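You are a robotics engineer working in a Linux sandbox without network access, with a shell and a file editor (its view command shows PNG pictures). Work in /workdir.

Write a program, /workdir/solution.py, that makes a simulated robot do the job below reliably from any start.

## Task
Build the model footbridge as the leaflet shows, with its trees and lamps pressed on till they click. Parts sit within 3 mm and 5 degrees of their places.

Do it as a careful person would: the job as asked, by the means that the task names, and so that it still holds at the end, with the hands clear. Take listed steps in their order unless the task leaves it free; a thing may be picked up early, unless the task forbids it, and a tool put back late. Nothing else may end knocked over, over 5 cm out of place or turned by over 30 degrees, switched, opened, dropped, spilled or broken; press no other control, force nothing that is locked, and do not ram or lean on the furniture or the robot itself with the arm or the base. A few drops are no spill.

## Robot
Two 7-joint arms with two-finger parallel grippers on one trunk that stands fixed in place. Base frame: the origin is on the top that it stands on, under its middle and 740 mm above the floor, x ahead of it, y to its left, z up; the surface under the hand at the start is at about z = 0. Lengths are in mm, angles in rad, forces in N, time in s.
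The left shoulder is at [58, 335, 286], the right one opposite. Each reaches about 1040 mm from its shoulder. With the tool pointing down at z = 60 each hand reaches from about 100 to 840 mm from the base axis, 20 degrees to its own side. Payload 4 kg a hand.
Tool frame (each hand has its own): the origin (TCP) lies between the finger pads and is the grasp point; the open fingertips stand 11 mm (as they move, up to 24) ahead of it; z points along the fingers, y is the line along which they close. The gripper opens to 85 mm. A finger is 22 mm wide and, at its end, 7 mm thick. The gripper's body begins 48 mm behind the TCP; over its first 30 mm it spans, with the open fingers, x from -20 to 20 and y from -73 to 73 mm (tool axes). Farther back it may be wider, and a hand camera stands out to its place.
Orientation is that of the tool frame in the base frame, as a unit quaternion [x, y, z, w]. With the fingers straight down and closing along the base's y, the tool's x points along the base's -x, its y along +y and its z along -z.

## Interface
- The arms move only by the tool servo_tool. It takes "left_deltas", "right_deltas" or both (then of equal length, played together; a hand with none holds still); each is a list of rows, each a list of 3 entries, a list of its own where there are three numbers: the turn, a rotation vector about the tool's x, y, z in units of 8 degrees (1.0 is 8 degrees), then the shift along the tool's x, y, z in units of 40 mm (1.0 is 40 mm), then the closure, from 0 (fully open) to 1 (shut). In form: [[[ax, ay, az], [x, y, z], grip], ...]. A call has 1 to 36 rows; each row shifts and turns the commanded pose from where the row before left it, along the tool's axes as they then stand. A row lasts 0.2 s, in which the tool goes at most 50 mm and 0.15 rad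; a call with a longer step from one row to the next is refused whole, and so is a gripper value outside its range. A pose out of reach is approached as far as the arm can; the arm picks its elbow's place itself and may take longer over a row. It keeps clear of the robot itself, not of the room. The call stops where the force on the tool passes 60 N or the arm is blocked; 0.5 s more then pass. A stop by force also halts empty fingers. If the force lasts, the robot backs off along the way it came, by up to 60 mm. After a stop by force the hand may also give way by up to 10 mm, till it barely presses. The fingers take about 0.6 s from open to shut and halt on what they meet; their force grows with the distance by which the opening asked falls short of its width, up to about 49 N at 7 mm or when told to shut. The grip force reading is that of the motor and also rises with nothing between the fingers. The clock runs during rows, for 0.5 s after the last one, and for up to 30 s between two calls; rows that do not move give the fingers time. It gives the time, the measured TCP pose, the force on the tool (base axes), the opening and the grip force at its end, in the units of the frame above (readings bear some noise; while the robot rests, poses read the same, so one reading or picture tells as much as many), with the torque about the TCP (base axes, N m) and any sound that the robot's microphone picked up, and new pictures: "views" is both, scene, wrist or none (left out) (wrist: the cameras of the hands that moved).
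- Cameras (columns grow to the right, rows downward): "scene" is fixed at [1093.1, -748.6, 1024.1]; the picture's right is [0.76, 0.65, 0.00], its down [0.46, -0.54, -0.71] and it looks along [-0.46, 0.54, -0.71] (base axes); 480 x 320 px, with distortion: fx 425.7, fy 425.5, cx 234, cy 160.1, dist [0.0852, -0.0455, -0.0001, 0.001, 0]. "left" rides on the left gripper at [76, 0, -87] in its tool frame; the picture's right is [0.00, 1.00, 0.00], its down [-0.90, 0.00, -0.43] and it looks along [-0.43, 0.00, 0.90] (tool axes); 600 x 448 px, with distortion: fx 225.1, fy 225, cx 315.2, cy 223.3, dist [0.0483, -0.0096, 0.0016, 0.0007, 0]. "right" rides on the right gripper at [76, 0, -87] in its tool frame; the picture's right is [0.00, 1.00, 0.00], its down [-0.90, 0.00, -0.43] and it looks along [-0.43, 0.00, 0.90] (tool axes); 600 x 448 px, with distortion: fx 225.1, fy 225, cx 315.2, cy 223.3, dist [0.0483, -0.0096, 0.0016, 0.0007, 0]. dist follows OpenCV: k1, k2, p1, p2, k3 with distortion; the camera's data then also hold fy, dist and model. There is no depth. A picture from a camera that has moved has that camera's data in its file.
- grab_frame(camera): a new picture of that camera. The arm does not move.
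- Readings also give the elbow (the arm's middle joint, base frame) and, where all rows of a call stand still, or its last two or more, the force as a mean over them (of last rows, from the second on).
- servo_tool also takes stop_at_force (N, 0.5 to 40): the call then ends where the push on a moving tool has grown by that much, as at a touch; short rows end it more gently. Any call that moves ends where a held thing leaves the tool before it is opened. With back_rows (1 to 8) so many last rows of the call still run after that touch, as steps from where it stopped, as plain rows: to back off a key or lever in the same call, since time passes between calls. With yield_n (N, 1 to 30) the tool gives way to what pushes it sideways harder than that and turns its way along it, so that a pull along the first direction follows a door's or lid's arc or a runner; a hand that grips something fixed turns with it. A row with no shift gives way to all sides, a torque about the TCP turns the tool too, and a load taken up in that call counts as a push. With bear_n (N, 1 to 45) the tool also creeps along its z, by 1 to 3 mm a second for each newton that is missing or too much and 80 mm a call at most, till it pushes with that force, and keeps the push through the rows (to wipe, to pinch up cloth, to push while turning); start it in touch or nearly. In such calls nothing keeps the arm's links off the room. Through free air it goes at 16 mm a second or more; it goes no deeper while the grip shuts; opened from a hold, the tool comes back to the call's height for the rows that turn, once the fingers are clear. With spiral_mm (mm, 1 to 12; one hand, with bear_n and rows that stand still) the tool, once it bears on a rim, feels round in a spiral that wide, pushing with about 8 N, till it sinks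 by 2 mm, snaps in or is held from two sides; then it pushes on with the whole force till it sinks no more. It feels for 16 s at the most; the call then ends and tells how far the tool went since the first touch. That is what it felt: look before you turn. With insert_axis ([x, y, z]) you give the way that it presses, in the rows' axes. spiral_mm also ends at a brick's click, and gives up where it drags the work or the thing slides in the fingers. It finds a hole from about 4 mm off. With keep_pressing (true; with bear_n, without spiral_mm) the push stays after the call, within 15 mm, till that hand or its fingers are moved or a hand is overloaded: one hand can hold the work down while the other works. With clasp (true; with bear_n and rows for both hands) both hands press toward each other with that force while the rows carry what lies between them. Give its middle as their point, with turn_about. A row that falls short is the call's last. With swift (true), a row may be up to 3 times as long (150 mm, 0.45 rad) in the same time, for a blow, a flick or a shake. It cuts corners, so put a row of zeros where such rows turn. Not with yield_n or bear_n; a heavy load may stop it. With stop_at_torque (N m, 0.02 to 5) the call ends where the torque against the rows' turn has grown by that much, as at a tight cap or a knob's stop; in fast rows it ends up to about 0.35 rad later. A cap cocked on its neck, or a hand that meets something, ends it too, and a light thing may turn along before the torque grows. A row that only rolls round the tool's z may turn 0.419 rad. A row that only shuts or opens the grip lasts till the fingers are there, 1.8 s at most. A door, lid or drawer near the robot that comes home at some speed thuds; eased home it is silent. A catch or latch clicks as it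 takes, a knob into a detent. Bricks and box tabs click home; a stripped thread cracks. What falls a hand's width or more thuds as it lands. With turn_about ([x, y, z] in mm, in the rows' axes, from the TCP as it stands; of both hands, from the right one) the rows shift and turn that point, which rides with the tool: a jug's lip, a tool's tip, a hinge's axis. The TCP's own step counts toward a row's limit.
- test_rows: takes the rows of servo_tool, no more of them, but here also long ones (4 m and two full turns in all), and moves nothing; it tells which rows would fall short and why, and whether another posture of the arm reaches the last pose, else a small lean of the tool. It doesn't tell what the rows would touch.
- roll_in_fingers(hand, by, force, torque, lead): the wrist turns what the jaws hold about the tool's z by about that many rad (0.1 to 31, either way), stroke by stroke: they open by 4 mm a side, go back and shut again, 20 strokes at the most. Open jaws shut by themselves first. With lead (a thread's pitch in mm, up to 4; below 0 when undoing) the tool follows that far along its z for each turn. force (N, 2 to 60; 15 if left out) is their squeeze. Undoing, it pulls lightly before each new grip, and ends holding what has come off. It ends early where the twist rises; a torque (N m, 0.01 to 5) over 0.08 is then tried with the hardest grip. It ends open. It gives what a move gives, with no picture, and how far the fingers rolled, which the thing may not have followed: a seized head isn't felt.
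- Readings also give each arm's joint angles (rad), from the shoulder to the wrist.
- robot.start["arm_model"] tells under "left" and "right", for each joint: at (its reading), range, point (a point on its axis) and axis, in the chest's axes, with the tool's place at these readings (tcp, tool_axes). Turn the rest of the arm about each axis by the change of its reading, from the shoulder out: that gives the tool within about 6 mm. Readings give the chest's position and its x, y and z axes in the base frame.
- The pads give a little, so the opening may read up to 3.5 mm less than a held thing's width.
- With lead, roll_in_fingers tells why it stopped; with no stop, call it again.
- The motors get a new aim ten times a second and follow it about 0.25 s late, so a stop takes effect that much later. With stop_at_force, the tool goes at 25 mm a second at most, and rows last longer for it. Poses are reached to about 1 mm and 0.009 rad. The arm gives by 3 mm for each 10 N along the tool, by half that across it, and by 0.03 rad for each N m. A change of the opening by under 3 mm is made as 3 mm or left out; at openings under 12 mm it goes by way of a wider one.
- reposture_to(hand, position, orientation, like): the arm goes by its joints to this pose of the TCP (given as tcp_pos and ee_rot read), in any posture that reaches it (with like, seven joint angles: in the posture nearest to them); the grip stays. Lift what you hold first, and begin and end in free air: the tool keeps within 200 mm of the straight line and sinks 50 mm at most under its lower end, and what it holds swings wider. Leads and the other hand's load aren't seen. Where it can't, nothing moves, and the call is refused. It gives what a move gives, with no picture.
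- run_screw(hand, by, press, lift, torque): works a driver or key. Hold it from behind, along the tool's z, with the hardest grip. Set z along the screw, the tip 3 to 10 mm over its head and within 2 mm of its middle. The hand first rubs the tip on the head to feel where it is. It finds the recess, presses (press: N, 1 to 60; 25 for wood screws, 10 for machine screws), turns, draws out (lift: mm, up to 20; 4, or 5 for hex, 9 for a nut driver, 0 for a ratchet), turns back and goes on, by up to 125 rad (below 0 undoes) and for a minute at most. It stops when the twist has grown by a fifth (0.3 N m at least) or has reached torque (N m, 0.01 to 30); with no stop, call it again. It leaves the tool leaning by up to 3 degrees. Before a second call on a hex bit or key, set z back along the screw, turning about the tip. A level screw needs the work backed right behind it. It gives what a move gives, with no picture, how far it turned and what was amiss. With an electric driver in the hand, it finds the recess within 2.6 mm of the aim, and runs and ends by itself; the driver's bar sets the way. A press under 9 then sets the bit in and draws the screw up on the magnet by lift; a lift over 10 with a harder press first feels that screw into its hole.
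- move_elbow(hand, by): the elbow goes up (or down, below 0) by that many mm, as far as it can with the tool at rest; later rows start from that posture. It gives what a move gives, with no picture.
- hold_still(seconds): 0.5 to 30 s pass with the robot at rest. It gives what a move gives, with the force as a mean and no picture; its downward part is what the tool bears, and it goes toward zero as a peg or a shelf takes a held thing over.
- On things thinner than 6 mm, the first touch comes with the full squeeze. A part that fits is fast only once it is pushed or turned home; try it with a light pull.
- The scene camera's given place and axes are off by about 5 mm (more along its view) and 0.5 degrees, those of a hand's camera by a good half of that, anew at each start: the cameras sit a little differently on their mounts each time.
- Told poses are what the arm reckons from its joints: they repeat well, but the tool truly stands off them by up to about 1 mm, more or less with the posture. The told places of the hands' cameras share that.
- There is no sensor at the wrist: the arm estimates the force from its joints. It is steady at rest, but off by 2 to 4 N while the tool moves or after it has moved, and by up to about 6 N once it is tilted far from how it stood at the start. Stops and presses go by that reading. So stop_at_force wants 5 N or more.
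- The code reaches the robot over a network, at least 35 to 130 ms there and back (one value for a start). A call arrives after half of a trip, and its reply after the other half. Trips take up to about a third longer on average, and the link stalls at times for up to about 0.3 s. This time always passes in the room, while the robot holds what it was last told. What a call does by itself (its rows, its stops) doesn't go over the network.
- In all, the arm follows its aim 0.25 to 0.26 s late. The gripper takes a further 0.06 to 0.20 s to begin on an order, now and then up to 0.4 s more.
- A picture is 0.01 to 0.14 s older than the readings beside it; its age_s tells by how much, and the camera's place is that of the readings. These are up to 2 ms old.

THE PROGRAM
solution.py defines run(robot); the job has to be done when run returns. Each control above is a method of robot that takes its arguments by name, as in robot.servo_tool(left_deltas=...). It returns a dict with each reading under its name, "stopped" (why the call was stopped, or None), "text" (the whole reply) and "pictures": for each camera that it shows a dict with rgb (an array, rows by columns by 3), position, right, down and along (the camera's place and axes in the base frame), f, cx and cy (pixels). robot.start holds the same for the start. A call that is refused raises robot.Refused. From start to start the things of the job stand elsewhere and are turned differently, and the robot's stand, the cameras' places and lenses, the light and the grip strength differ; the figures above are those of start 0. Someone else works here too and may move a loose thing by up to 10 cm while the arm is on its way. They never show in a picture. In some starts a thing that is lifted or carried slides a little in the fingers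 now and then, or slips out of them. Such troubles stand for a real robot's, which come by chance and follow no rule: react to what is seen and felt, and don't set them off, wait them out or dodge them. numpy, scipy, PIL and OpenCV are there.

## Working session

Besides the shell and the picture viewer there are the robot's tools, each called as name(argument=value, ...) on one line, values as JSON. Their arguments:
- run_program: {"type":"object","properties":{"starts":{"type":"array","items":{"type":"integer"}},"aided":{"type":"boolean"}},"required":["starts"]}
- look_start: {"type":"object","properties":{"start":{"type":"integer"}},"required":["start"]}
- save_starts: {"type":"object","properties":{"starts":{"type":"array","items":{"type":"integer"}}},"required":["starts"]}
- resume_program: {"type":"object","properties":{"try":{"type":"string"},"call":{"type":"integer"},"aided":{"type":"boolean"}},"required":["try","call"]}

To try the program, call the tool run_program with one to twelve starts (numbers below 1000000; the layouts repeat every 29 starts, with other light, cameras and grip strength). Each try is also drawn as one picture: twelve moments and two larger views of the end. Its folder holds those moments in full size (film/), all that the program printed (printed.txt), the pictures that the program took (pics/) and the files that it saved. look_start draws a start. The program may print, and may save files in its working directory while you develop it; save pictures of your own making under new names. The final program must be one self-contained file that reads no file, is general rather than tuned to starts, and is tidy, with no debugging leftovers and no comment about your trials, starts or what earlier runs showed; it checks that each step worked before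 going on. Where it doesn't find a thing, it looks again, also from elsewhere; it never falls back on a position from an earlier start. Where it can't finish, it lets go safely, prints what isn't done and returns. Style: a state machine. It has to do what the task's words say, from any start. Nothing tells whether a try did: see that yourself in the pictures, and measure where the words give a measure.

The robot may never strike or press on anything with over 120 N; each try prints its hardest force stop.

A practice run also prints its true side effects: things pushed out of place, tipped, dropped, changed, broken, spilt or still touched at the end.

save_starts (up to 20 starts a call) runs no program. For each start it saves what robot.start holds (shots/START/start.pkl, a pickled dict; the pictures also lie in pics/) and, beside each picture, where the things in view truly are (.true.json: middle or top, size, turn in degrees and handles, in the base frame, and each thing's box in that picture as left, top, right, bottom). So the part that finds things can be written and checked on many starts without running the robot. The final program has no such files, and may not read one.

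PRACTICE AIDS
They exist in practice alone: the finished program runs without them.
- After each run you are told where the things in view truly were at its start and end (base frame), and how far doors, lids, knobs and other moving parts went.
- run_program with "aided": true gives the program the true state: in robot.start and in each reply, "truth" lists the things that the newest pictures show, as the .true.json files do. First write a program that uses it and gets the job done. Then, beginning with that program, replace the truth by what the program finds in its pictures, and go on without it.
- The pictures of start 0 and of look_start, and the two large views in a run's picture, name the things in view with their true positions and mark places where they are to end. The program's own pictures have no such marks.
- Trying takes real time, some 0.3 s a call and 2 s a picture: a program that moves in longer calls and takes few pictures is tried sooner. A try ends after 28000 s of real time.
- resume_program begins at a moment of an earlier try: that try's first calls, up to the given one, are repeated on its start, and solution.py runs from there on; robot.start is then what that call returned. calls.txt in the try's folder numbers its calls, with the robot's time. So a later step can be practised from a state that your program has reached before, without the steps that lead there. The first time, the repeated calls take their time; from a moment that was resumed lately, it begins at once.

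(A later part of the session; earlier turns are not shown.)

View /workdir/runs/018_start40/film.png

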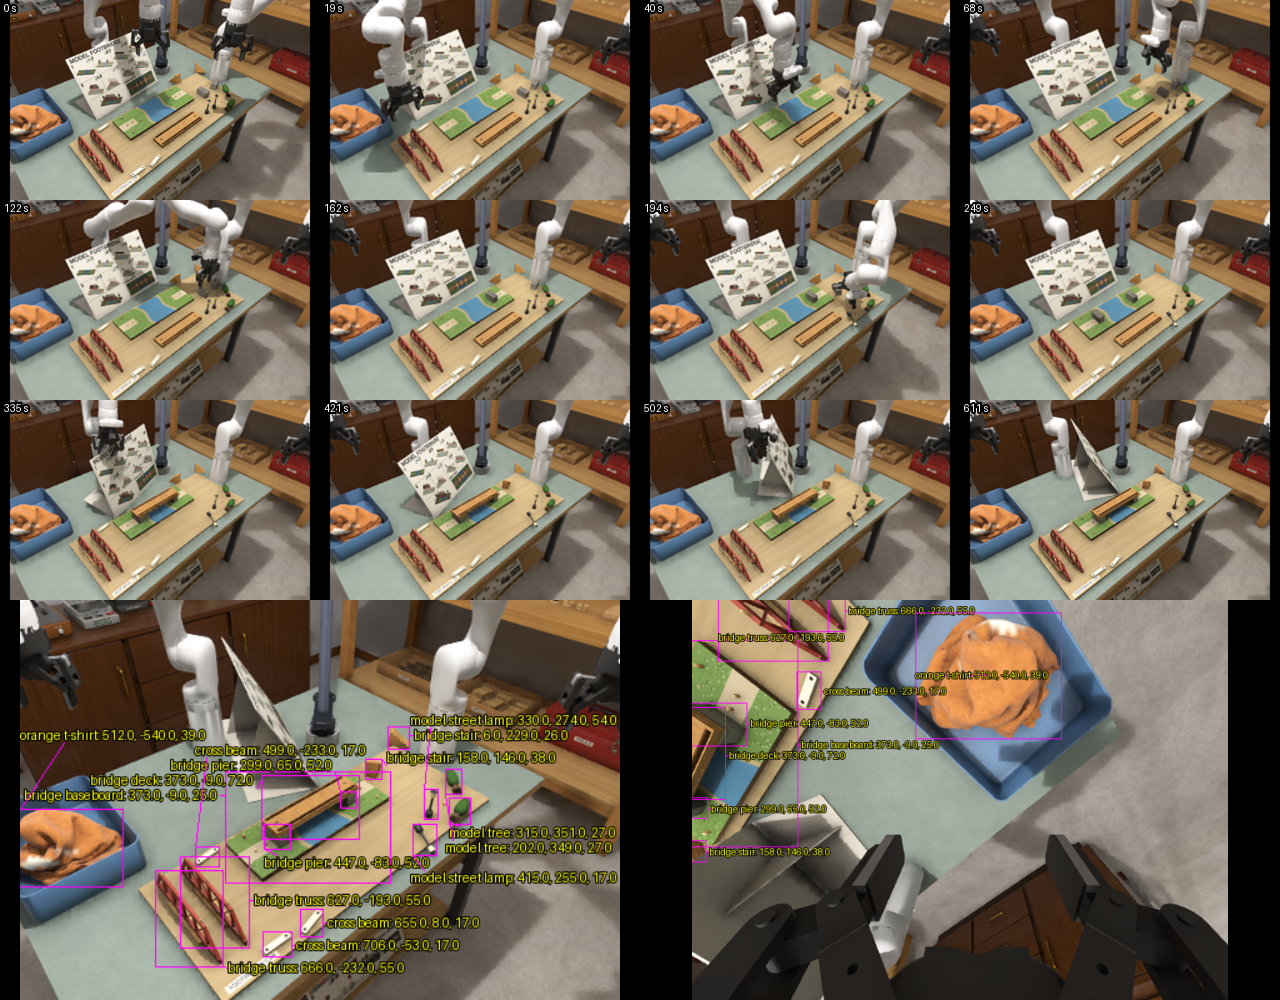

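```bash
cd /workdir; ls runs | tail -20; grep -n "plan\|SETBACK\|stopped" runs/018_start40/log.txt | cut -c1-220 | head -120
```

```text
015_start11
016_start29
016_start34
016_start35
016_start36
016_start38
016_start48
016_start52
016_start57
016_start62
017_start1
017_start10
017_start17
017_start2
017_start3
017_start8
018_start2
018_start35
018_start40
018_start62
62:  plan pier [234. 226.  36.] right place 0 cost 10 width 30 open 48/38 lean 0/0 cam -135/-135 tcp in part [ 0.    0.   36.74]
78:  hold: from planned [-0.92  0.33  0.18] r[-0.13  0.33 -0.26] support 0.66
85:  hold: from planned [-0.84  0.34  0.04] r[-0.04  0.48 -0.25] support 0.66
89:  t138.6 r tcp[297.6  63.7  64.8] w30.0 g37 F[ 1. -0.  3.] off [ 0.3  -0.69 -0.19] 0.49 stopped in row 12 (right hand): touch 
103:  plan pier [157. 295.  36.] left place [209.9 198.2  12. ] e[  0.   0. -75.] cost 85 width 30 open 48/38 lean 45/45 cam -23/15 tcp in part [ 0.    9.01 33.01]
119:  hold: from planned [0.32 0.38 0.14] r[ 0.28  0.26 -0.06] support 0.51
128:  t184.2 l tcp[219.8 200.6  46. ] w30.0 g37 F[ 0.  0. -1.] off [-1.41 -1.21  0.53] 1.08 stopped in row 4 (left hand): touch 
137:  plan pier [210. 198.  35.] right place 1 cost 10 width 30 open 48/38 lean 1/0 cam 15/-135 tcp in part [ 0.    0.   36.74]
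152:  hold: from planned [-0.34  0.61 -0.36] r[ 0.55 -0.05  0.11] support 0.69
159:  hold: from planned [-0.54  0.59 -0.42] r[0.67 0.37 0.09] support 0.66
163:  t222.8 r tcp[445.8 -85.1  64.3] w30.0 g37 F[1. 0. 3.] off [-0.07 -0.16 -0.16] 0.19 stopped in row 13 (right hand): touch 
177:  plan deck [481. 100.  20.] left place 2 cost 16 width 58 open 76/66 lean 0/0 cam -45/-45 tcp in part [ 0.    0.   22.07]
193:  hold: from planned [-0.07  0.17  0.23] r[-0.15 -0.04  0.05] support 0.59
200:  hold: from planned [0.07 0.2  0.27] r[-0.15 -0.06  0.03] support 0.62
206:  t269.8 l tcp[372.9 -10.1  86.3] w56.7 g36 F[ 2.  2. -1.] off [-0.27 -0.67  0.21] 0.21 stopped in row 14 (left hand): touch 
221:  plan stair [115.  79.  32.] right place [156.8 145.2  12. ] e[  0.    0.  -74.8] cost 27 width 34 open 52/42 lean 3/15 cam 51/-75 tcp in part [17.2   0.   35.96]
225:  t303.7 r tcp[ 315.2 -299.2  273.3] w61.5 g5 F[ 7. -3.  7.] stopped in row 10 (right hand): the arm was blocked (hand on something outside) 
228:  t311.1 r tcp[ 299.  -224.4  269.1] w66.8 g14 F[ 3. -2.  6.] stopped in row 12 (right hand): the force on the tool passed its limit at 85 N (the readings are from after the stop) 
230:  SETBACK the stair wasn't reached
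232:  plan stair [115.  79.  32.] left place [156.8 145.2  12. ] e[  0.    0.  -14.8] cost 75 width 40 open 58/48 lean 18/15 cam -37/-105 tcp in part [10.   -3.03 42.6 ]
250:  hold: from planned [-0.24  0.11  0.72] r[-0.31 -0.07 -0.1 ] support 0.71
259:  t362.0 l tcp[166.4 138.9  54.9] w39.9 g36 F[1. 2. 1.] off [-0.7  -0.08 -0.28] 0.08 stopped in row 5 (left hand): touch 
268:  plan stair [157. 145.  37.] right place 3 cost 23 width 34 open 52/42 lean 0/0 cam 165/135 tcp in part [14.    0.   41.38]
273:  t384.6 r tcp[ 325.6 -257.   271.2] w60.5 g0 F[1. 0. 2.] stopped in row 11 (right hand): the force on the tool passed its limit at 68 N (the readings are from after the stop) 
276:  t391.6 r tcp[ 326.5 -261.7  270.7] w60.5 g1 F[-1. -1.  3.] stopped in row 11 (right hand): the force on the tool passed its limit at 60 N (the readings are from after the stop) 
278:  SETBACK the stair wasn't reached
280:  plan stair [157. 145.  37.] right place 3 cost 24 width 34 open 52/42 lean 0/0 cam 165/135 tcp in part [ 6.    0.   30.38]
283:  t400.7 r tcp[ 314.1 -184.4  271.4] w69.9 g0 F[ 1. -1.  3.] stopped in row 5 (right hand): the force on the tool passed its limit at 76 N (the readings are from after the stop) 
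286:  t407.7 r tcp[ 327.4 -262.9  270.4] w60.5 g0 F[ 1. -1.  2.] stopped in row 11 (right hand): the force on the tool passed its limit at 60 N (the readings are from after the stop) 
288:  SETBACK the stair wasn't reached
290:  plan stair [157. 145.  37.] right place 3 cost 29 width 34 open 52/42 lean 0/0 cam -15/-45 tcp in part [14.    0.   41.38]
293:  t417.1 r tcp[ 327.8 -213.5  280.1] w59.6 g1 F[2. 1. 2.] stopped in row 4 (right hand): the force on the tool passed its limit at 72 N (the readings are from after the stop) 
296:  t423.9 r tcp[ 309.  -180.3  253.2] w60.1 g0 F[1. 1. 1.] stopped in row 12 (right hand): the force on the tool passed its limit at 82 N (the readings are from after the stop) 
298:  SETBACK the stair wasn't reached
300:  plan stair [157. 145.  37.] right place 3 cost 30 width 34 open 52/42 lean 0/0 cam -15/-45 tcp in part [ 6.    0.   30.38]
303:  t433.1 r tcp[ 298.5 -123.3  255.6] w60.1 g0 F[ 2. -0.  6.] stopped in row 4 (right hand): the force on the tool passed its limit at 64 N (the readings are from after the stop) 
306:  t440.5 r tcp[ 290.5 -161.7  249.5] w70.8 g0 F[ 0. -0.  3.] stopped in row 12 (right hand): the force on the tool passed its limit at 84 N (the readings are from after the stop) 
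308:  SETBACK the stair wasn't reached
310:  plan stair [157. 145.  37.] right place 3 cost 45 width 34 open 52/42 lean 15/15 cam 165/135 tcp in part [10.8   0.   35.96]
313:  t450.3 r tcp[ 276.8 -100.5  256.1] w67.6 g1 F[2. 1. 2.] stopped in row 7 (right hand): the force on the tool passed its limit at 73 N (the readings are from after the stop) 
316:  t457.8 r tcp[ 310.7 -225.   267.8] w60.1 g0 F[ 2. -0.  0.] stopped in row 13 (right hand): the force on the tool passed its limit at 72 N (the readings are from after the stop) 
318:  SETBACK the stair wasn't reached
320:  plan stair [157. 145.  37.] right place 3 cost 48 width 34 open 52/42 lean 0/0 cam 165/135 tcp in part [14.    0.   41.38]
323:  t467.3 r tcp[ 303.5 -169.2  275.1] w60.1 g0 F[ 2. -0.  1.] stopped in row 5 (right hand): the force on the tool passed its limit at 98 N (the readings are from after the stop) 
326:  t475.3 r tcp[ 300.7 -191.6  256.2] w60.1 g0 F[ 2. -1.  2.] stopped in row 13 (right hand): the force on the tool passed its limit at 71 N (the readings are from after the stop) 
328:  SETBACK the stair wasn't reached
330:  plan stair [157. 145.  37.] right place 3 cost 49 width 34 open 52/42 lean 0/0 cam 165/135 tcp in part [ 6.    0.   30.38]
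333:  t484.6 r tcp[ 295.6 -145.7  264.2] w61.9 g0 F[ 2. -1.  1.] stopped in row 4 (right hand): the force on the tool passed its limit at 84 N (the readings are from after the stop) 
336:  t492.3 r tcp[ 290.1 -202.6  239.3] w60.1 g0 F[0. 1. 3.] stopped in row 13 (right hand): the force on the tool passed its limit at 60 N (the readings are from after the stop) 
338:  SETBACK the stair wasn't reached
340:  plan stair [157. 145.  37.] right place 3 cost 51 width 34 open 52/42 lean 15/15 cam -15/-45 tcp in part [10.8   0.   35.96]
343:  t501.5 r tcp[ 285.7 -173.4  256.3] w60.5 g0 F[ 2. -1.  5.] stopped in row 4 (right hand): the force on the tool passed its limit at 86 N (the readings are from after the stop) 
346:  t508.8 r tcp[ 264.2 -123.3  238.6] w62.8 g1 F[ 2. -2.  4.] stopped in row 13 (right hand): the force on the tool passed its limit at 80 N (the readings are from after the stop) 
348:  SETBACK the stair wasn't reached
350:  plan stair [157. 145.  37.] right place 3 cost 54 width 34 open 52/42 lean 0/0 cam -15/-45 tcp in part [14.    0.   41.38]
353:  t517.9 r tcp[259.4 -96.8 246.6] w68.0 g0 F[ 2. -1.  4.] stopped in row 3 (right hand): the force on the tool passed its limit at 78 N (the readings are from after the stop) 
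356:  t527.0 r tcp[ 265.1 -110.3  232.8] w60.5 g1 F[ 0. -0.  4.] stopped in row 13 (right hand): the force on the tool passed its limit at 89 N (the readings are from after the stop) 
358:  SETBACK the stair wasn't reached
360:  plan stair [157. 145.  37.] right place 3 cost 55 width 34 open 52/42 lean 0/0 cam -15/-45 tcp in part [ 6.    0.   30.38]
363:  t536.7 r tcp[258.3 -70.7 244.2] w60.5 g0 F[ 2. -0.  4.] stopped in row 4 (right hand): the force on the tool passed its limit at 87 N (the readings are from after the stop) 
366:  t544.4 r tcp[ 259.1 -103.9  230.3] w60.5 g1 F[ 0. -2.  4.] stopped in row 13 (right hand): the force on the tool passed its limit at 83 N (the readings are from after the stop) 
368:  SETBACK the stair wasn't reached
370:  plan stair [157. 145.  37.] right place 3 cost 70 width 34 open 52/42 lean 15/15 cam 165/135 tcp in part [10.8   0.   35.96]
373:  t554.7 r tcp[247.4 -61.7 239.7] w60.9 g1 F[ 0. -3.  5.] stopped in row 7 (right hand): the force on the tool passed its limit at 75 N (the readings are from after the stop) 
376:  t562.9 r tcp[ 278.1 -162.   247.7] w60.9 g1 F[ 2. -1.  5.] stopped in row 14 (right hand): the force on the tool passed its limit at 85 N (the readings are from after the stop) 
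378:  SETBACK the stair wasn't reached
380:  plan stair [157. 145.  37.] right place 3 cost 73 width 34 open 52/42 lean 0/0 cam 165/135 tcp in part [14.    0.   41.38]
383:  t572.4 r tcp[ 273.9 -123.2  253.8] w59.6 g1 F[ 2. -2.  4.] stopped in row 4 (right hand): the force on the tool passed its limit at 74 N (the readings are from after the stop) 
386:  t581.9 r tcp[215.8  40.1 203.9] w60.5 g0 F[2. 2. 3.] stopped in row 19 (right hand): the force on the tool passed its limit at 68 N (the readings are from after the stop) 
388:  SETBACK the stair wasn't reached
390:  plan stair [157. 145.  37.] right place 3 cost 74 width 34 open 52/42 lean 0/0 cam 165/135 tcp in part [ 6.    0.   30.38]
393:  t592.2 r tcp[176.9 114.8 161.3] w66.8 g3 F[ 3. -2.  7.] stopped in row 7 (right hand): the force on the tool passed its limit at 92 N (the readings are from after the stop) {'the right upper arm leant on something,
398:  t605.0 r tcp[199.2  37.1 181.3] w60.5 g0 F[1. 0. 2.] stopped in row 19 (right hand): the force on the tool passed its limit at 65 N (the readings are from after the stop) 
400:  SETBACK the stair wasn't reached
```

```bash
cd /workdir; wc -l src/*.py; cat src/a_geom.py src/b_kit.py
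```

```text
   286 src/a_geom.py
   240 src/b_kit.py
   334 src/c_view.py
   424 src/d_find.py
   188 src/e_arm.py
   358 src/f_plan.py
   440 src/g_job.py
  2270 total
import copy
import heapq
import itertools
from enum import Enum, auto
from functools import cached_property, lru_cache

import cv2
import numpy as np
from scipy.spatial import ConvexHull, cKDTree
from scipy.spatial.transform import Rotation

X, Y, Z = np.eye(3)


# ---------------------------------------------------------------- rigid motions (4 x 4, mm)

def frame(rotation=None, place=(0, 0, 0)):
    pose = np.eye(4)
    if rotation is not None:
        pose[:3, :3] = rotation
    pose[:3, 3] = place
    return pose


def shift(*place):
    return frame(None, place if len(place) == 3 else place[0])


def turn(axis, degrees):
    return frame(Rotation.from_rotvec(np.radians(degrees) * np.asarray(axis, float)).as_matrix())


def twist(vector):
    """The motion made of a rotation vector and a shift."""
    return frame(cv2.Rodrigues(np.array(vector[:3], float))[0], vector[3:])


def rotvec(rotation):
    return Rotation.from_matrix(rotation[:3, :3]).as_rotvec()


def inverse(pose):
    return frame(pose[:3, :3].T, -pose[:3, :3].T @ pose[:3, 3])


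def carry(pose, points):
    return np.asarray(points, float) @ pose[:3, :3].T + pose[:3, 3]


def unit(vector):
    vector = np.asarray(vector, float)
    return vector / np.maximum(np.linalg.norm(vector, axis=-1, keepdims=True), 1e-9)


def angle_between(a, b):
    return float(np.degrees(np.arccos(np.clip(unit(a) @ unit(b), -1, 1))))


def heading(vector):
    return float(np.degrees(np.arctan2(vector[1], vector[0])))


def apart(a, b):
    """Distance (mm) and angle (degrees) between two poses."""
    cosine = (np.sum(a[:3, :3] * b[:3, :3]) - 1) / 2
    return float(np.linalg.norm(a[:3, 3] - b[:3, 3])), float(np.degrees(np.arccos(np.clip(cosine, -1, 1))))


def aligning(a, b):
    """The smallest turn that takes direction a to direction b."""
    axis = np.cross(unit(a), unit(b))
    if np.linalg.norm(axis) < 1e-6:
        axis = np.cross(a, X if abs(unit(a)[0]) < 0.9 else Y)
    return turn(unit(axis), angle_between(a, b))


def blend(a, b, share):
    """The pose that lies a share of the way from a to b."""
    step = inverse(a) @ b
    return a @ twist(share * np.concatenate([rotvec(step), step[:3, 3]]))


# ---------------------------------------------------------------- shapes

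class Piece:
    """A convex body of one paint."""

    def __init__(self, corners, paint=None):
        corners = np.asarray(corners, float)
        hull = ConvexHull(corners)
        planes = np.unique(np.round(hull.equations, 5), axis=0)
        self.corners = corners[hull.vertices]
        self.normals, self.offsets = planes[:, :3], planes[:, 3]
        self.facets = np.hstack([corners[hull.simplices].reshape(-1, 9), hull.equations[:, :3]])
        self.middle = (corners.min(0) + corners.max(0)) / 2
        self.radius = np.linalg.norm(corners - self.middle, axis=1).max()
        self.paint = paint

    def distance(self, points):
        """Distance to the farthest face plane: below zero inside."""
        return (points @ self.normals.T + self.offsets).max(1)

    def hides(self, points, eye, grown):
        """Whether the piece, grown by a margin, lies between each point and the eye."""
        start = points @ self.normals.T + self.offsets - grown
        rate = self.normals @ eye + self.offsets - grown - start
        rate[np.abs(rate) < 1e-9] = 1e-9
        crossing = -start / rate
        enter = np.where(rate < 0, crossing, 0).max(1)
        leave = np.where(rate > 0, crossing, 1).min(1)
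        return enter < leave


class Shape:
    """A union of convex pieces, with samples of the edges and faces that show in a picture."""

    def __init__(self, paint=None, step=2.0):
        self.paint, self.step = paint, step
        self.pieces, self.creases, self.lines, self.rings, self.bends = [], [], [], [], []

    def painted(self, paint):
        """Sets the paint of the pieces that are added from here on."""
        self.paint = paint
        return self

    def samples(self, a, b):
        count = max(1, int(round(np.linalg.norm(b - a) / self.step)))
        points = a + np.outer((np.arange(count) + 0.5) / count, b - a)
        return np.hstack([points, np.tile(unit(b - a), (count, 1))])

    def solid(self, corners):
        self.pieces.append(Piece(corners, self.paint))
        return self

    def prism(self, outline, y0, y1, edges=True):
        """A convex outline in x and z, drawn out along y."""
        near = np.array([[x, y0, z] for x, z in outline], float)
        far = near + (y1 - y0) * Y
        for i in range(len(near) if edges else 0):
            self.creases += [self.samples(near[i - 1], near[i]), self.samples(far[i - 1], far[i]),
                             self.samples(near[i], far[i])]
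        return self.solid(np.vstack([near, far]))

    def box(self, x0, x1, y0, y1, z0, z1, edges=True):
        return self.prism([(x0, z0), (x1, z0), (x1, z1), (x0, z1)], y0, y1, edges)

    def bar(self, a, b, breadth, thickness):
        """A strut between two points in x and z."""
        a, b = np.array(a, float), np.array(b, float)
        side = unit([a[1] - b[1], b[0] - a[0]]) * breadth / 2
        return self.prism([a - side, b - side, b + side, a + side], -thickness / 2, thickness / 2)

    def lathe(self, profile, x=0.0, y=0.0, rims=(), sides=12):
        """A convex body of revolution about an upright axis; the profile lists (radius, z)."""
        slopes = [unit([z1 - z0, r0 - r1]) for (r0, z0), (r1, z1) in zip(profile, profile[1:])]
        for (r0, z0), (r1, z1), slope in zip(profile, profile[1:], slopes):
            count = max(1, int(round(np.hypot(r1 - r0, z1 - z0) / min(self.step, 1.5))))
            for t in (np.arange(count) + 0.5) / count:
                self.rings.append([x, y, z0 + t * (z1 - z0), r0 + t * (r1 - r0), *slope])
        for i, (radius, z) in enumerate(profile):
            if i in rims:
                self.circle(x, y, z, radius)
            elif 0 < i < len(slopes):
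                rim = self.circle(x, y, z, radius).lines.pop()
                self.bends += list(np.hstack([rim] + [np.cross(rim[:, 3:], Z) * out + up * Z for out, up in slopes[i - 1:i + 1]]))
        angles = np.arange(sides) * 2 * np.pi / sides
        return self.solid([[x + r * np.cos(a), y + r * np.sin(a), z] for r, z in profile for a in angles])

    def peg(self, x, y, z, radius, height):
        return self.lathe([(radius, z), (radius, z + height - 2), (radius - 1, z + height)], x, y, (2,), 6)

    def circle(self, x, y, z, radius):
        count = max(12, int(2 * np.pi * radius / min(self.step, 1.2)))
        angles = np.arange(count) * 2 * np.pi / count
        cos, sin, zero = np.cos(angles), np.sin(angles), np.zeros(count)
        self.lines.append(np.stack([x + radius * cos, y + radius * sin, z + zero, -sin, cos, zero], 1))
        return self

    def line(self, corners):
        corners = np.array(corners, float)
        self.lines += [self.samples(a, b) for a, b in zip(corners, corners[1:])]
        return self

    def rectangle(self, x0, x1, y0, y1, z):
        return self.line([(x0, y0, z), (x1, y0, z), (x1, y1, z), (x0, y1, z), (x0, y0, z)])

    def finish(self):
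        """Drops the seams between pieces and gathers the samples."""
        self.corners = np.vstack([piece.corners for piece in self.pieces])
        self.normals = np.vstack([piece.normals for piece in self.pieces])
        self.offsets = np.concatenate([piece.offsets for piece in self.pieces])
        self.first_corners = np.cumsum([0] + [len(piece.corners) for piece in self.pieces[:-1]])
        self.first_planes = np.cumsum([0] + [len(piece.offsets) for piece in self.pieces[:-1]])
        self.middle = (self.corners.min(0) + self.corners.max(0)) / 2
        self.radius = np.linalg.norm(self.corners - self.middle, axis=1).max()
        edges = list(self.lines)
        if self.creases:
            creases = np.vstack(self.creases)
            points, along = creases[:, :3], creases[:, 3:]
            first = unit(np.cross(along, [0.31, 0.57, 0.76]))
            second = np.cross(along, first)
            filled = sum(self.distance(points + 0.1 * (np.cos(a) * first + np.sin(a) * second)) < 0
                         for a in np.arange(16) * np.pi / 8 + 0.05)
            edges.append(creases[(filled < 7) | ((filled > 9) & (filled < 14))])
        edges = np.vstack(edges) if edges else np.zeros((0, 6))
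        self.edges = edges[self.distance(edges[:, :3]) > -0.1]
        self.rings, self.bends = np.reshape(self.rings, (-1, 6)), np.reshape(self.bends, (-1, 12))
        return self

    @cached_property
    def skin(self):
        """Evenly spread points of the painted surface, with their normals and paints."""
        painted = [piece for piece in self.pieces if piece.paint]
        facets = np.vstack([piece.facets for piece in painted])
        paints = np.concatenate([[piece.paint] * len(piece.facets) for piece in painted])
        a, b, c, normals = np.split(facets, 4, 1)
        areas = np.linalg.norm(np.cross(b - a, c - a), axis=1)
        random = np.random.default_rng(0)
        chosen = random.choice(len(areas), 8000, p=areas / areas.sum())
        low, high = np.sort(random.random((2, len(chosen), 1)), 0)
        points = a[chosen] * low + b[chosen] * (high - low) + c[chosen] * (1 - high)
        outside = self.distance(points + 0.2 * normals[chosen]) > 0.1
        points, chosen = points[outside], chosen[outside]
        marks = np.hstack([points, 0.15 * self.radius * normals[chosen]])
        kept, nearest = [], np.full(len(points), np.inf)
        for _ in range(160):
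            kept.append(nearest.argmax())
            nearest = np.minimum(nearest, np.linalg.norm(marks - marks[kept[-1]], axis=1))
        cells = cKDTree(marks[kept]).query(marks)[1]
        middles = [np.mean(marks[cells == i], 0) for i in range(len(kept))]
        kept = cKDTree(marks).query(middles)[1]
        shares = np.bincount(cells) / len(cells)
        return points[kept], normals[chosen[kept]] * shares[:, None], paints[chosen[kept]]

    def distance(self, points):
        return np.maximum.reduceat(points @ self.normals.T + self.offsets, self.first_planes, 1).min(1)

    def parted_from(self, other, pose):
        """For each pair of pieces, how far a face of this shape parts them; pose is the other's in this frame."""
        heights = self.normals @ carry(pose, other.corners).T + self.offsets[:, None]
        return np.maximum.reduceat(np.minimum.reduceat(heights, other.first_corners, 1), self.first_planes, 0)

    def hides(self, points, eye, grown):
        hidden = np.zeros(len(points), bool)
        rays = unit(points - eye)
        for piece in self.pieces:
            to_piece = piece.middle - eye
            near = ~hidden & (to_piece @ to_piece - (rays @ to_piece) ** 2 < (piece.radius + 2 * abs(grown)) ** 2)
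            if near.any():
                hidden[near] = piece.hides(points[near], eye, grown)
        return hidden

    def outline(self, eye):
        """Points and directions of the edges and round flanks that are seen from the eye."""
        below, above = (np.sum(self.bends[:, i:i + 3] * (eye - self.bends[:, :3]), 1) for i in (6, 9))
        found = [self.edges, self.bends[below * above < 0, :6]]
        if len(self.rings):
            x, y, z, radius, outward, upward = self.rings.T
            cosine = (radius * outward - upward * (eye[2] - z)) / (outward * np.hypot(eye[0] - x, eye[1] - y) + 1e-9)
            for sign in (-1, 1):
                angle = np.arctan2(eye[1] - y, eye[0] - x) + sign * np.arccos(np.clip(cosine, -1, 1))
                cos, sin = np.cos(angle), np.sin(angle)
                points = np.stack([x + radius * cos, y + radius * sin, z], 1)
                normals = np.stack([outward * cos, outward * sin, upward], 1)
                found.append(np.hstack([points, unit(np.cross(normals, points - eye))])[np.abs(cosine) < 0.98])
        found = np.vstack(found)
        found = found[~self.hides(found[:, :3], eye, -0.06)]
        return found[:, :3], found[:, 3:]


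def gap(shape, pose, others, most=30.0):
    """A lower bound on the distance from a placed shape to other placed shapes, up to a limit."""
    middle, back = carry(pose, shape.middle), inverse(pose)
    for other, other_pose in others:
        if np.linalg.norm(carry(other_pose, other.middle) - middle) < shape.radius + other.radius + most:
            between = back @ other_pose
            parted = shape.parted_from(other, between)
            if parted.min() < most:
                most = min(most, np.maximum(parted, other.parted_from(shape, inverse(between)).T).min())
    return most


def overlap(shape, pose, others):
    """How deep the surface of a placed shape reaches into other placed shapes."""
    points = carry(pose, np.vstack([shape.skin[0], shape.corners]))
    return max([-other.distance(carry(inverse(other_pose), points)).min() for other, other_pose in others] + [0])


# ---------------------------------------------------------------- the hand

def fingertip(width):
    """How far the fingertips stand ahead of the TCP at an opening."""
    return -33 + np.sqrt(57.5 ** 2 - (width / 2 - 5.7) ** 2)


@lru_cache(maxsize=None)
def gripper_shape(width, whole=False):
    """The fingers and the palm in the tool frame; whole adds the camera and the wrist."""
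    shape = Shape()
    half, tip = width / 2, fingertip(width)
    knuckle = 68 - 0.11 * (85 - width), -87 + 0.39 * (85 - width)
    links = [(11, [(half, tip), (half + 7.5, tip), (half + 7.5, tip - 38), (half, tip - 38)]),
             (8, [(half + 7.7, tip - 5), (half + 13, tip - 20), (half + 15, tip - 48), (half + 2, tip - 48)]),
             (19.5, [(half + 2, tip - 39), (half + 13, tip - 39), (half + 15, tip - 46), (half + 1, tip - 46),
                     (6, -78), (20, -84)]),
             (14, [(half + 8, tip - 42), (half + 31, tip - 46), (half + 33, tip - 54), (half + 8, tip - 54)]),
             (14, [(half + 19, tip - 48), (half + 32, tip - 48), knuckle, (knuckle[0], knuckle[1] - 8), (25, -90)])]
    for (reach, outline), sign in itertools.product(links, (-1, 1)):
        shape.solid([[x, sign * y, z] for x in (-reach, reach) for y, z in outline])
    shape.lathe([(38, -92), (38, -78), (30, -58)])
    if whole:
        shape.lathe([(50, -360), (50, -140), (42, -92)]).box(40, 102, -24, 24, -128, -72, edges=False)
    return shape.finish()


# ---------------------------------------------------------------- the kit

TABLE_TOP, BOARD_TOP, GROUND = 0.0, 12.0, 28.0
SLOT_DEPTH, TRUSS_PEG = 11.0, 70.0
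LEAFLET_RIDGE = (-193, -216, 268), (-193, 216, 268)


def table_shape():
    return Shape().box(-1500, 1500, -1500, 1500, -50, 0, edges=False).finish()


def robot_shape():
    """The robot's post and the pedestals of its arms."""
    shape = Shape().lathe([(45, 0), (45, 600)], sides=8)
    for side in (-1, 1):
        shape.lathe([(48, 0), (48, 340)], 60, 330 * side, sides=8)
    return shape.finish()


def board_shape():
    shape = Shape(None, 6.0).box(-400, 400, -160, 160, -12, 0, edges=False).rectangle(-400, 400, -160, 160, 0)
    for x in (-365, -310):
        shape.box(x - 9, x + 9, -42, 82, 0, 9, edges=False)
    for x in (175, 230, 290, 360):
        shape.lathe([(4, 0), (4, 10)], x, -100, sides=6)
    return shape.finish()


def board_look():
    """The board is known by its rim against the table."""
    shape = Shape()
    for side, (paint, reach, z) in itertools.product((-1, 1), (("board", -30, 0), ("table", 30, -12))):
        shape.painted(paint).box(-400, 400, side * 160, side * (160 + reach), z - 0.1, z, edges=False)
        shape.box(side * 400, side * (400 + 2 * reach), -160, 160, z - 0.1, z, edges=False)
    return shape.finish()


def leaflet_shape():
    """The leaflet on its stand; its origin is the middle of its lower edge, and it faces along x."""
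    shape = Shape(None, 6.0).prism([(-195, 0), (3, 0), (-193, 268)], -228, 228, edges=False)
    return shape.line([LEAFLET_RIDGE[0], (3, -216, 0), (3, 216, 0), LEAFLET_RIDGE[1]]).finish()


def leaflet_look():
    """The leaflet is known by its lower part against the table."""
    shape, low = Shape("grey"), [(3, 0), (2.9, 0), (-41, 60)]
    shape.prism(low, -216, 216, edges=False).painted("table").box(3, 28, -216, 216, 0, 0.1, edges=False)
    return shape.prism(low, -276, -216, edges=False).prism(low, 216, 276, edges=False).finish()


def baseboard_shape():
    """The baseboard with its pegs and its print; its top is at z = 0."""
    shape = Shape(None, 3.0).box(-200, 200, -70, 70, -14, 0, edges=False).rectangle(-200, 200, -70, 70, 0)
    shape.painted("water").box(-54, 54, -70, 70, -1, 0, edges=False)
    across = np.linspace(-66, 66, 45)
    for end, period, phase in ((-1, 20, 0.64), (1, 20.5, 4.92)):
        for bank in (55.9, 69):
            shape.line([(end * bank + 7.2 * np.sin(y / period + phase), y, 0) for y in across])
        shape.line([(end * x, y, 0) for x, y in ((200, -20), (120, -20), (120, 20), (200, 20))]).painted("grass")
        for x0, x1, y0, y1 in ((70, 120, -70, 70), (120, 200, -70, -20), (120, 200, 20, 70)):
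            shape.box(end * x0, end * x1, y0, y1, -1, 0, edges=False)
        shape.painted(None)
        for x, y, radius, height in ((105, -17, 3, 10), (105, 17, 3, 10), (137, 0, 3, 8), (165, 0, 3, 8),
                                     (160, 53, 4, 10), (170, -53, 3, 10)):
            shape.peg(end * x, y, 0, radius, height)
    return shape.finish()


def pier_shape():
    shape = Shape("grey", 1.5).box(-15, 15, -29, 29, 0, 36).circle(0, 17, 0, 3.6).circle(0, -17, 0, 3.6)
    return shape.painted(None).peg(0, 0, 36, 3, 12.3).finish()


def deck_shape():
    shape = Shape("wood").box(-125, 125, -29, 29, 0, 15)
    for side in (-1, 1):
        shape.circle(105 * side, 0, 15, 3.6).circle(105 * side, 0, 0, 3.6)
        shape.rectangle(-119.6, 119.6, 18.15 * side, 26.6 * side, 15)
    return shape.finish()


def stair_shape():
    shape = Shape("wood", 1.5)
    for i in range(6):
        shape.box(10 * i - 30, 30, -17, 17, 8.5 * i, 8.5 * i + 8.5)
    return shape.circle(20, 0, 0, 3.5).circle(-8, 0, 0, 3.5).finish()


def truss_shape():
    shape = Shape("red").box(-118, 118, -3, 3, 2, 17).box(-83, 83, -3, 3, 67, 76)
    shape.box(-116.5, 116.5, -1.5, 1.5, 0, 2, edges=False)
    for x in (-78, -39, 0, 39, 78):
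        shape.bar((x, 16), (x, 68), 4, 4)
    for end in (-1, 1):
        shape.bar((115.5 * end, 13), (81 * end, 70), 6, 5.4)
        for x in (0, 39):
            shape.bar(((x - 1) * end, 14), ((x + 40) * end, 70), 3, 3)
    shape.painted(None)
    for x in (-TRUSS_PEG, 0, TRUSS_PEG):
        shape.peg(x, 0, 76, 2, 9.3)
    return shape.finish()


def beam_shape():
    shape = Shape("white", 1.0).box(-7, 7, -29, 29, 0, 9)
    for y, z in itertools.product((-22.3, 22.3), (0, 9)):
        shape.circle(0, y, z, 2.6)
    return shape.finish()


def tree_shape():
    shape = Shape("clay", 1.0).lathe([(11, 0), (11, 11), (4.1, 16)], rims=(0, 1)).lathe([(4, 16), (4, 27.5)], sides=6)
    crown = [(5, 27.3), (12.3, 33), (14.7, 41), (15.2, 51), (15.1, 62), (13, 72), (9.4, 81), (3, 90)]
    return shape.painted("leaf").lathe(crown).finish()


def lamp_shape():
    shape = Shape("black", 1.0).lathe([(9, 0), (9, 15.8), (3, 22)], rims=(0, 1))
    shape.lathe([(2.6, 22), (2.6, 64.3)], sides=6).lathe([(8, 78), (2, 84)], rims=(0,))
    return shape.painted("glass").lathe([(5, 64.3), (7.4, 78)]).finish()


class Pinch:
    """Where a part may be pinched: a point, the line of closing, the width there, and a cost.

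    From pointing down the part's z, the tool may be turned about that line by any of the angles; only at the
    seating ones can the part go into its place.
    """

    def __init__(self, point, axis, width, cost, seating=(-15, 0, 15), angles=range(-180, 180, 15)):
        self.point, self.axis, self.width, self.cost = np.array(point, float), axis, width, cost
        self.seating, self.angles = seating, angles


def strut_pinch(degrees):
    """A truss that lies flat is taken by its middle strut: to stand it up, with the corners of the leaning fingers."""
    cos, sin = np.cos(np.radians(degrees)), np.sin(np.radians(degrees))
    point = 0, np.sign(degrees) * (1.55 - 11 * abs(cos)) - 3 * sin, 52
    return Pinch(point, X, 4, 40, (-45, -30, 30, 45), (degrees,))


class Kind:
    """A sort of thing; rests lists the directions in its own frame that may point up, the proper one first."""

    def __init__(self, name, shape, rests=(Z,), symmetry=2, pinches=(), look=None):
        self.name, self.shape, self.pinches, self.look = name, shape, pinches, look or shape
        self.rests = [aligning(np.array(up, float), Z) for up in rests]
        self.is_round = symmetry > 2
        self.twins = [turn(Z, 360 * i / symmetry) for i in range(symmetry)]

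    def mismatch(self, a, b):
        """Distance and angle between two poses that show the same as soon as they differ by a symmetry."""
        distance = np.linalg.norm(carry(a, self.shape.middle) - carry(b, self.shape.middle))
        if self.is_round:
            return distance, angle_between(a[:3, 2], b[:3, 2])
        return distance, min(apart(a @ twin, b)[1] for twin in self.twins)

    def lowest(self, pose):
        return carry(pose, self.shape.corners)[:, 2].min()


TABLE = table_shape()
ROBOT = robot_shape()
LABEL = Shape().box(-386, -274, -156, -138, 0, 0.1, edges=False).finish()
BOARD = Kind("project board", board_shape(), look=board_look())
LEAFLET = Kind("leaflet", leaflet_shape(), symmetry=1, look=leaflet_look())
BASEBOARD = Kind("baseboard", baseboard_shape())
PIER = Kind("pier", pier_shape(), (Z, X, Y), 2, [Pinch((0, 0, 24), X, 30, 0), Pinch((0, 0, 24), Y, 58, 12)])
DECK = Kind("deck", deck_shape(), (Z, Y, -Z), 2, [Pinch((0, 0, 8.5), Y, 58, 0)])
STAIR = Kind("stair", stair_shape(), (Z, Y, -Y, -X, (0.65, 0, -0.76)), 1,
             [Pinch((x, 0, z), Y, 34, cost) for x, z, cost in ((14, 24, 0), (19, 28, 6), (6, 18, 10))]
             + [Pinch((5 * i, 0, 8.5 * i + 14.3), X, 60 - 10 * i, 50 + abs(i - 2), ()) for i in range(5)])
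TRUSS = Kind("truss", truss_shape(), (Z, Y), 2,
             [Pinch((0, 0, 66), Y, 6, 0), *map(strut_pinch, (-135, -90, -45, -30, 30, 45, 90, 135))])
BEAM = Kind("cross beam", beam_shape(), (Z, X), 2, [Pinch((0, 0, 5), Y, 58, 0), Pinch((0, 0, 5), X, 14, 6)]
            + [Pinch((x, 0, z), Y, 58, cost) for x, z, cost in ((6, 5, 15), (-6, 5, 15), (0, 8, 25))])
TREE = Kind("tree", tree_shape(), (Z, X, (1, 0, 0.09)), 24,
            [Pinch((0, 0, 55), Y, 30, 0), Pinch((0, 0, 7), Y, 22, 70, ())])
LAMP = Kind("lamp", lamp_shape(), (Z, X), 24, [Pinch((0, 0, 76), Y, 16, 0), Pinch((0, 0, 14), Y, 18, 50, ())])


class Place:
    """Where a part belongs, in the baseboard's frame, and how deep it sinks onto its pegs or into its slot.

    holds lists two points at which other parts carry it, each with the place of that part; play is how far it may
    stand off them, along the bridge and across it.
    """

    def __init__(self, kind, pose, depth, holds=(), play=(0.2, 0.2)):
        self.kind, self.pose, self.depth, self.holds, self.play = kind, pose, depth, holds, np.array([*play, 0])
        self.part = None
        self.needs_click, self.has_clicked = kind in (TREE, LAMP), False

    @property
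    def is_done(self):
        return self.part is not None and self.has_clicked == self.needs_click


def leaflet_steps():
    """The places of each step of the leaflet, in its order."""
    ends = (1, -1)
    piers = [Place(PIER, shift(105 * end, 0, 0), 10) for end in ends]
    deck = Place(DECK, shift(0, 0, 36), 12, [(pier, carry(pier.pose, (0, 0, 46))) for pier in piers], (0.4, 0.4))
    stairs = [Place(STAIR, shift(157 * end, 0, 0) @ turn(Z, 90 + 90 * end), 8) for end in ends]
    trusses = [Place(TRUSS, shift(0, 22.3 * side, 51 - SLOT_DEPTH), SLOT_DEPTH,
                     [(deck, (100 * end, 22.3 * side, 51)) for end in ends], (0.8, 0.2)) for side in ends]
    beams = [Place(BEAM, shift(x, 0, 127 - SLOT_DEPTH), 10,
                   [(truss, carry(truss.pose, (x, 0, 83))) for truss in trusses]) for x in (0, TRUSS_PEG, -TRUSS_PEG)]
    trees = [Place(TREE, shift(160 * end, 53, 0), 10) for end in ends]
    lamps = [Place(LAMP, shift(170 * end, -53, 0), 10) for end in ends]
    return [piers, [deck], stairs, trusses, beams, trees, lamps]
```

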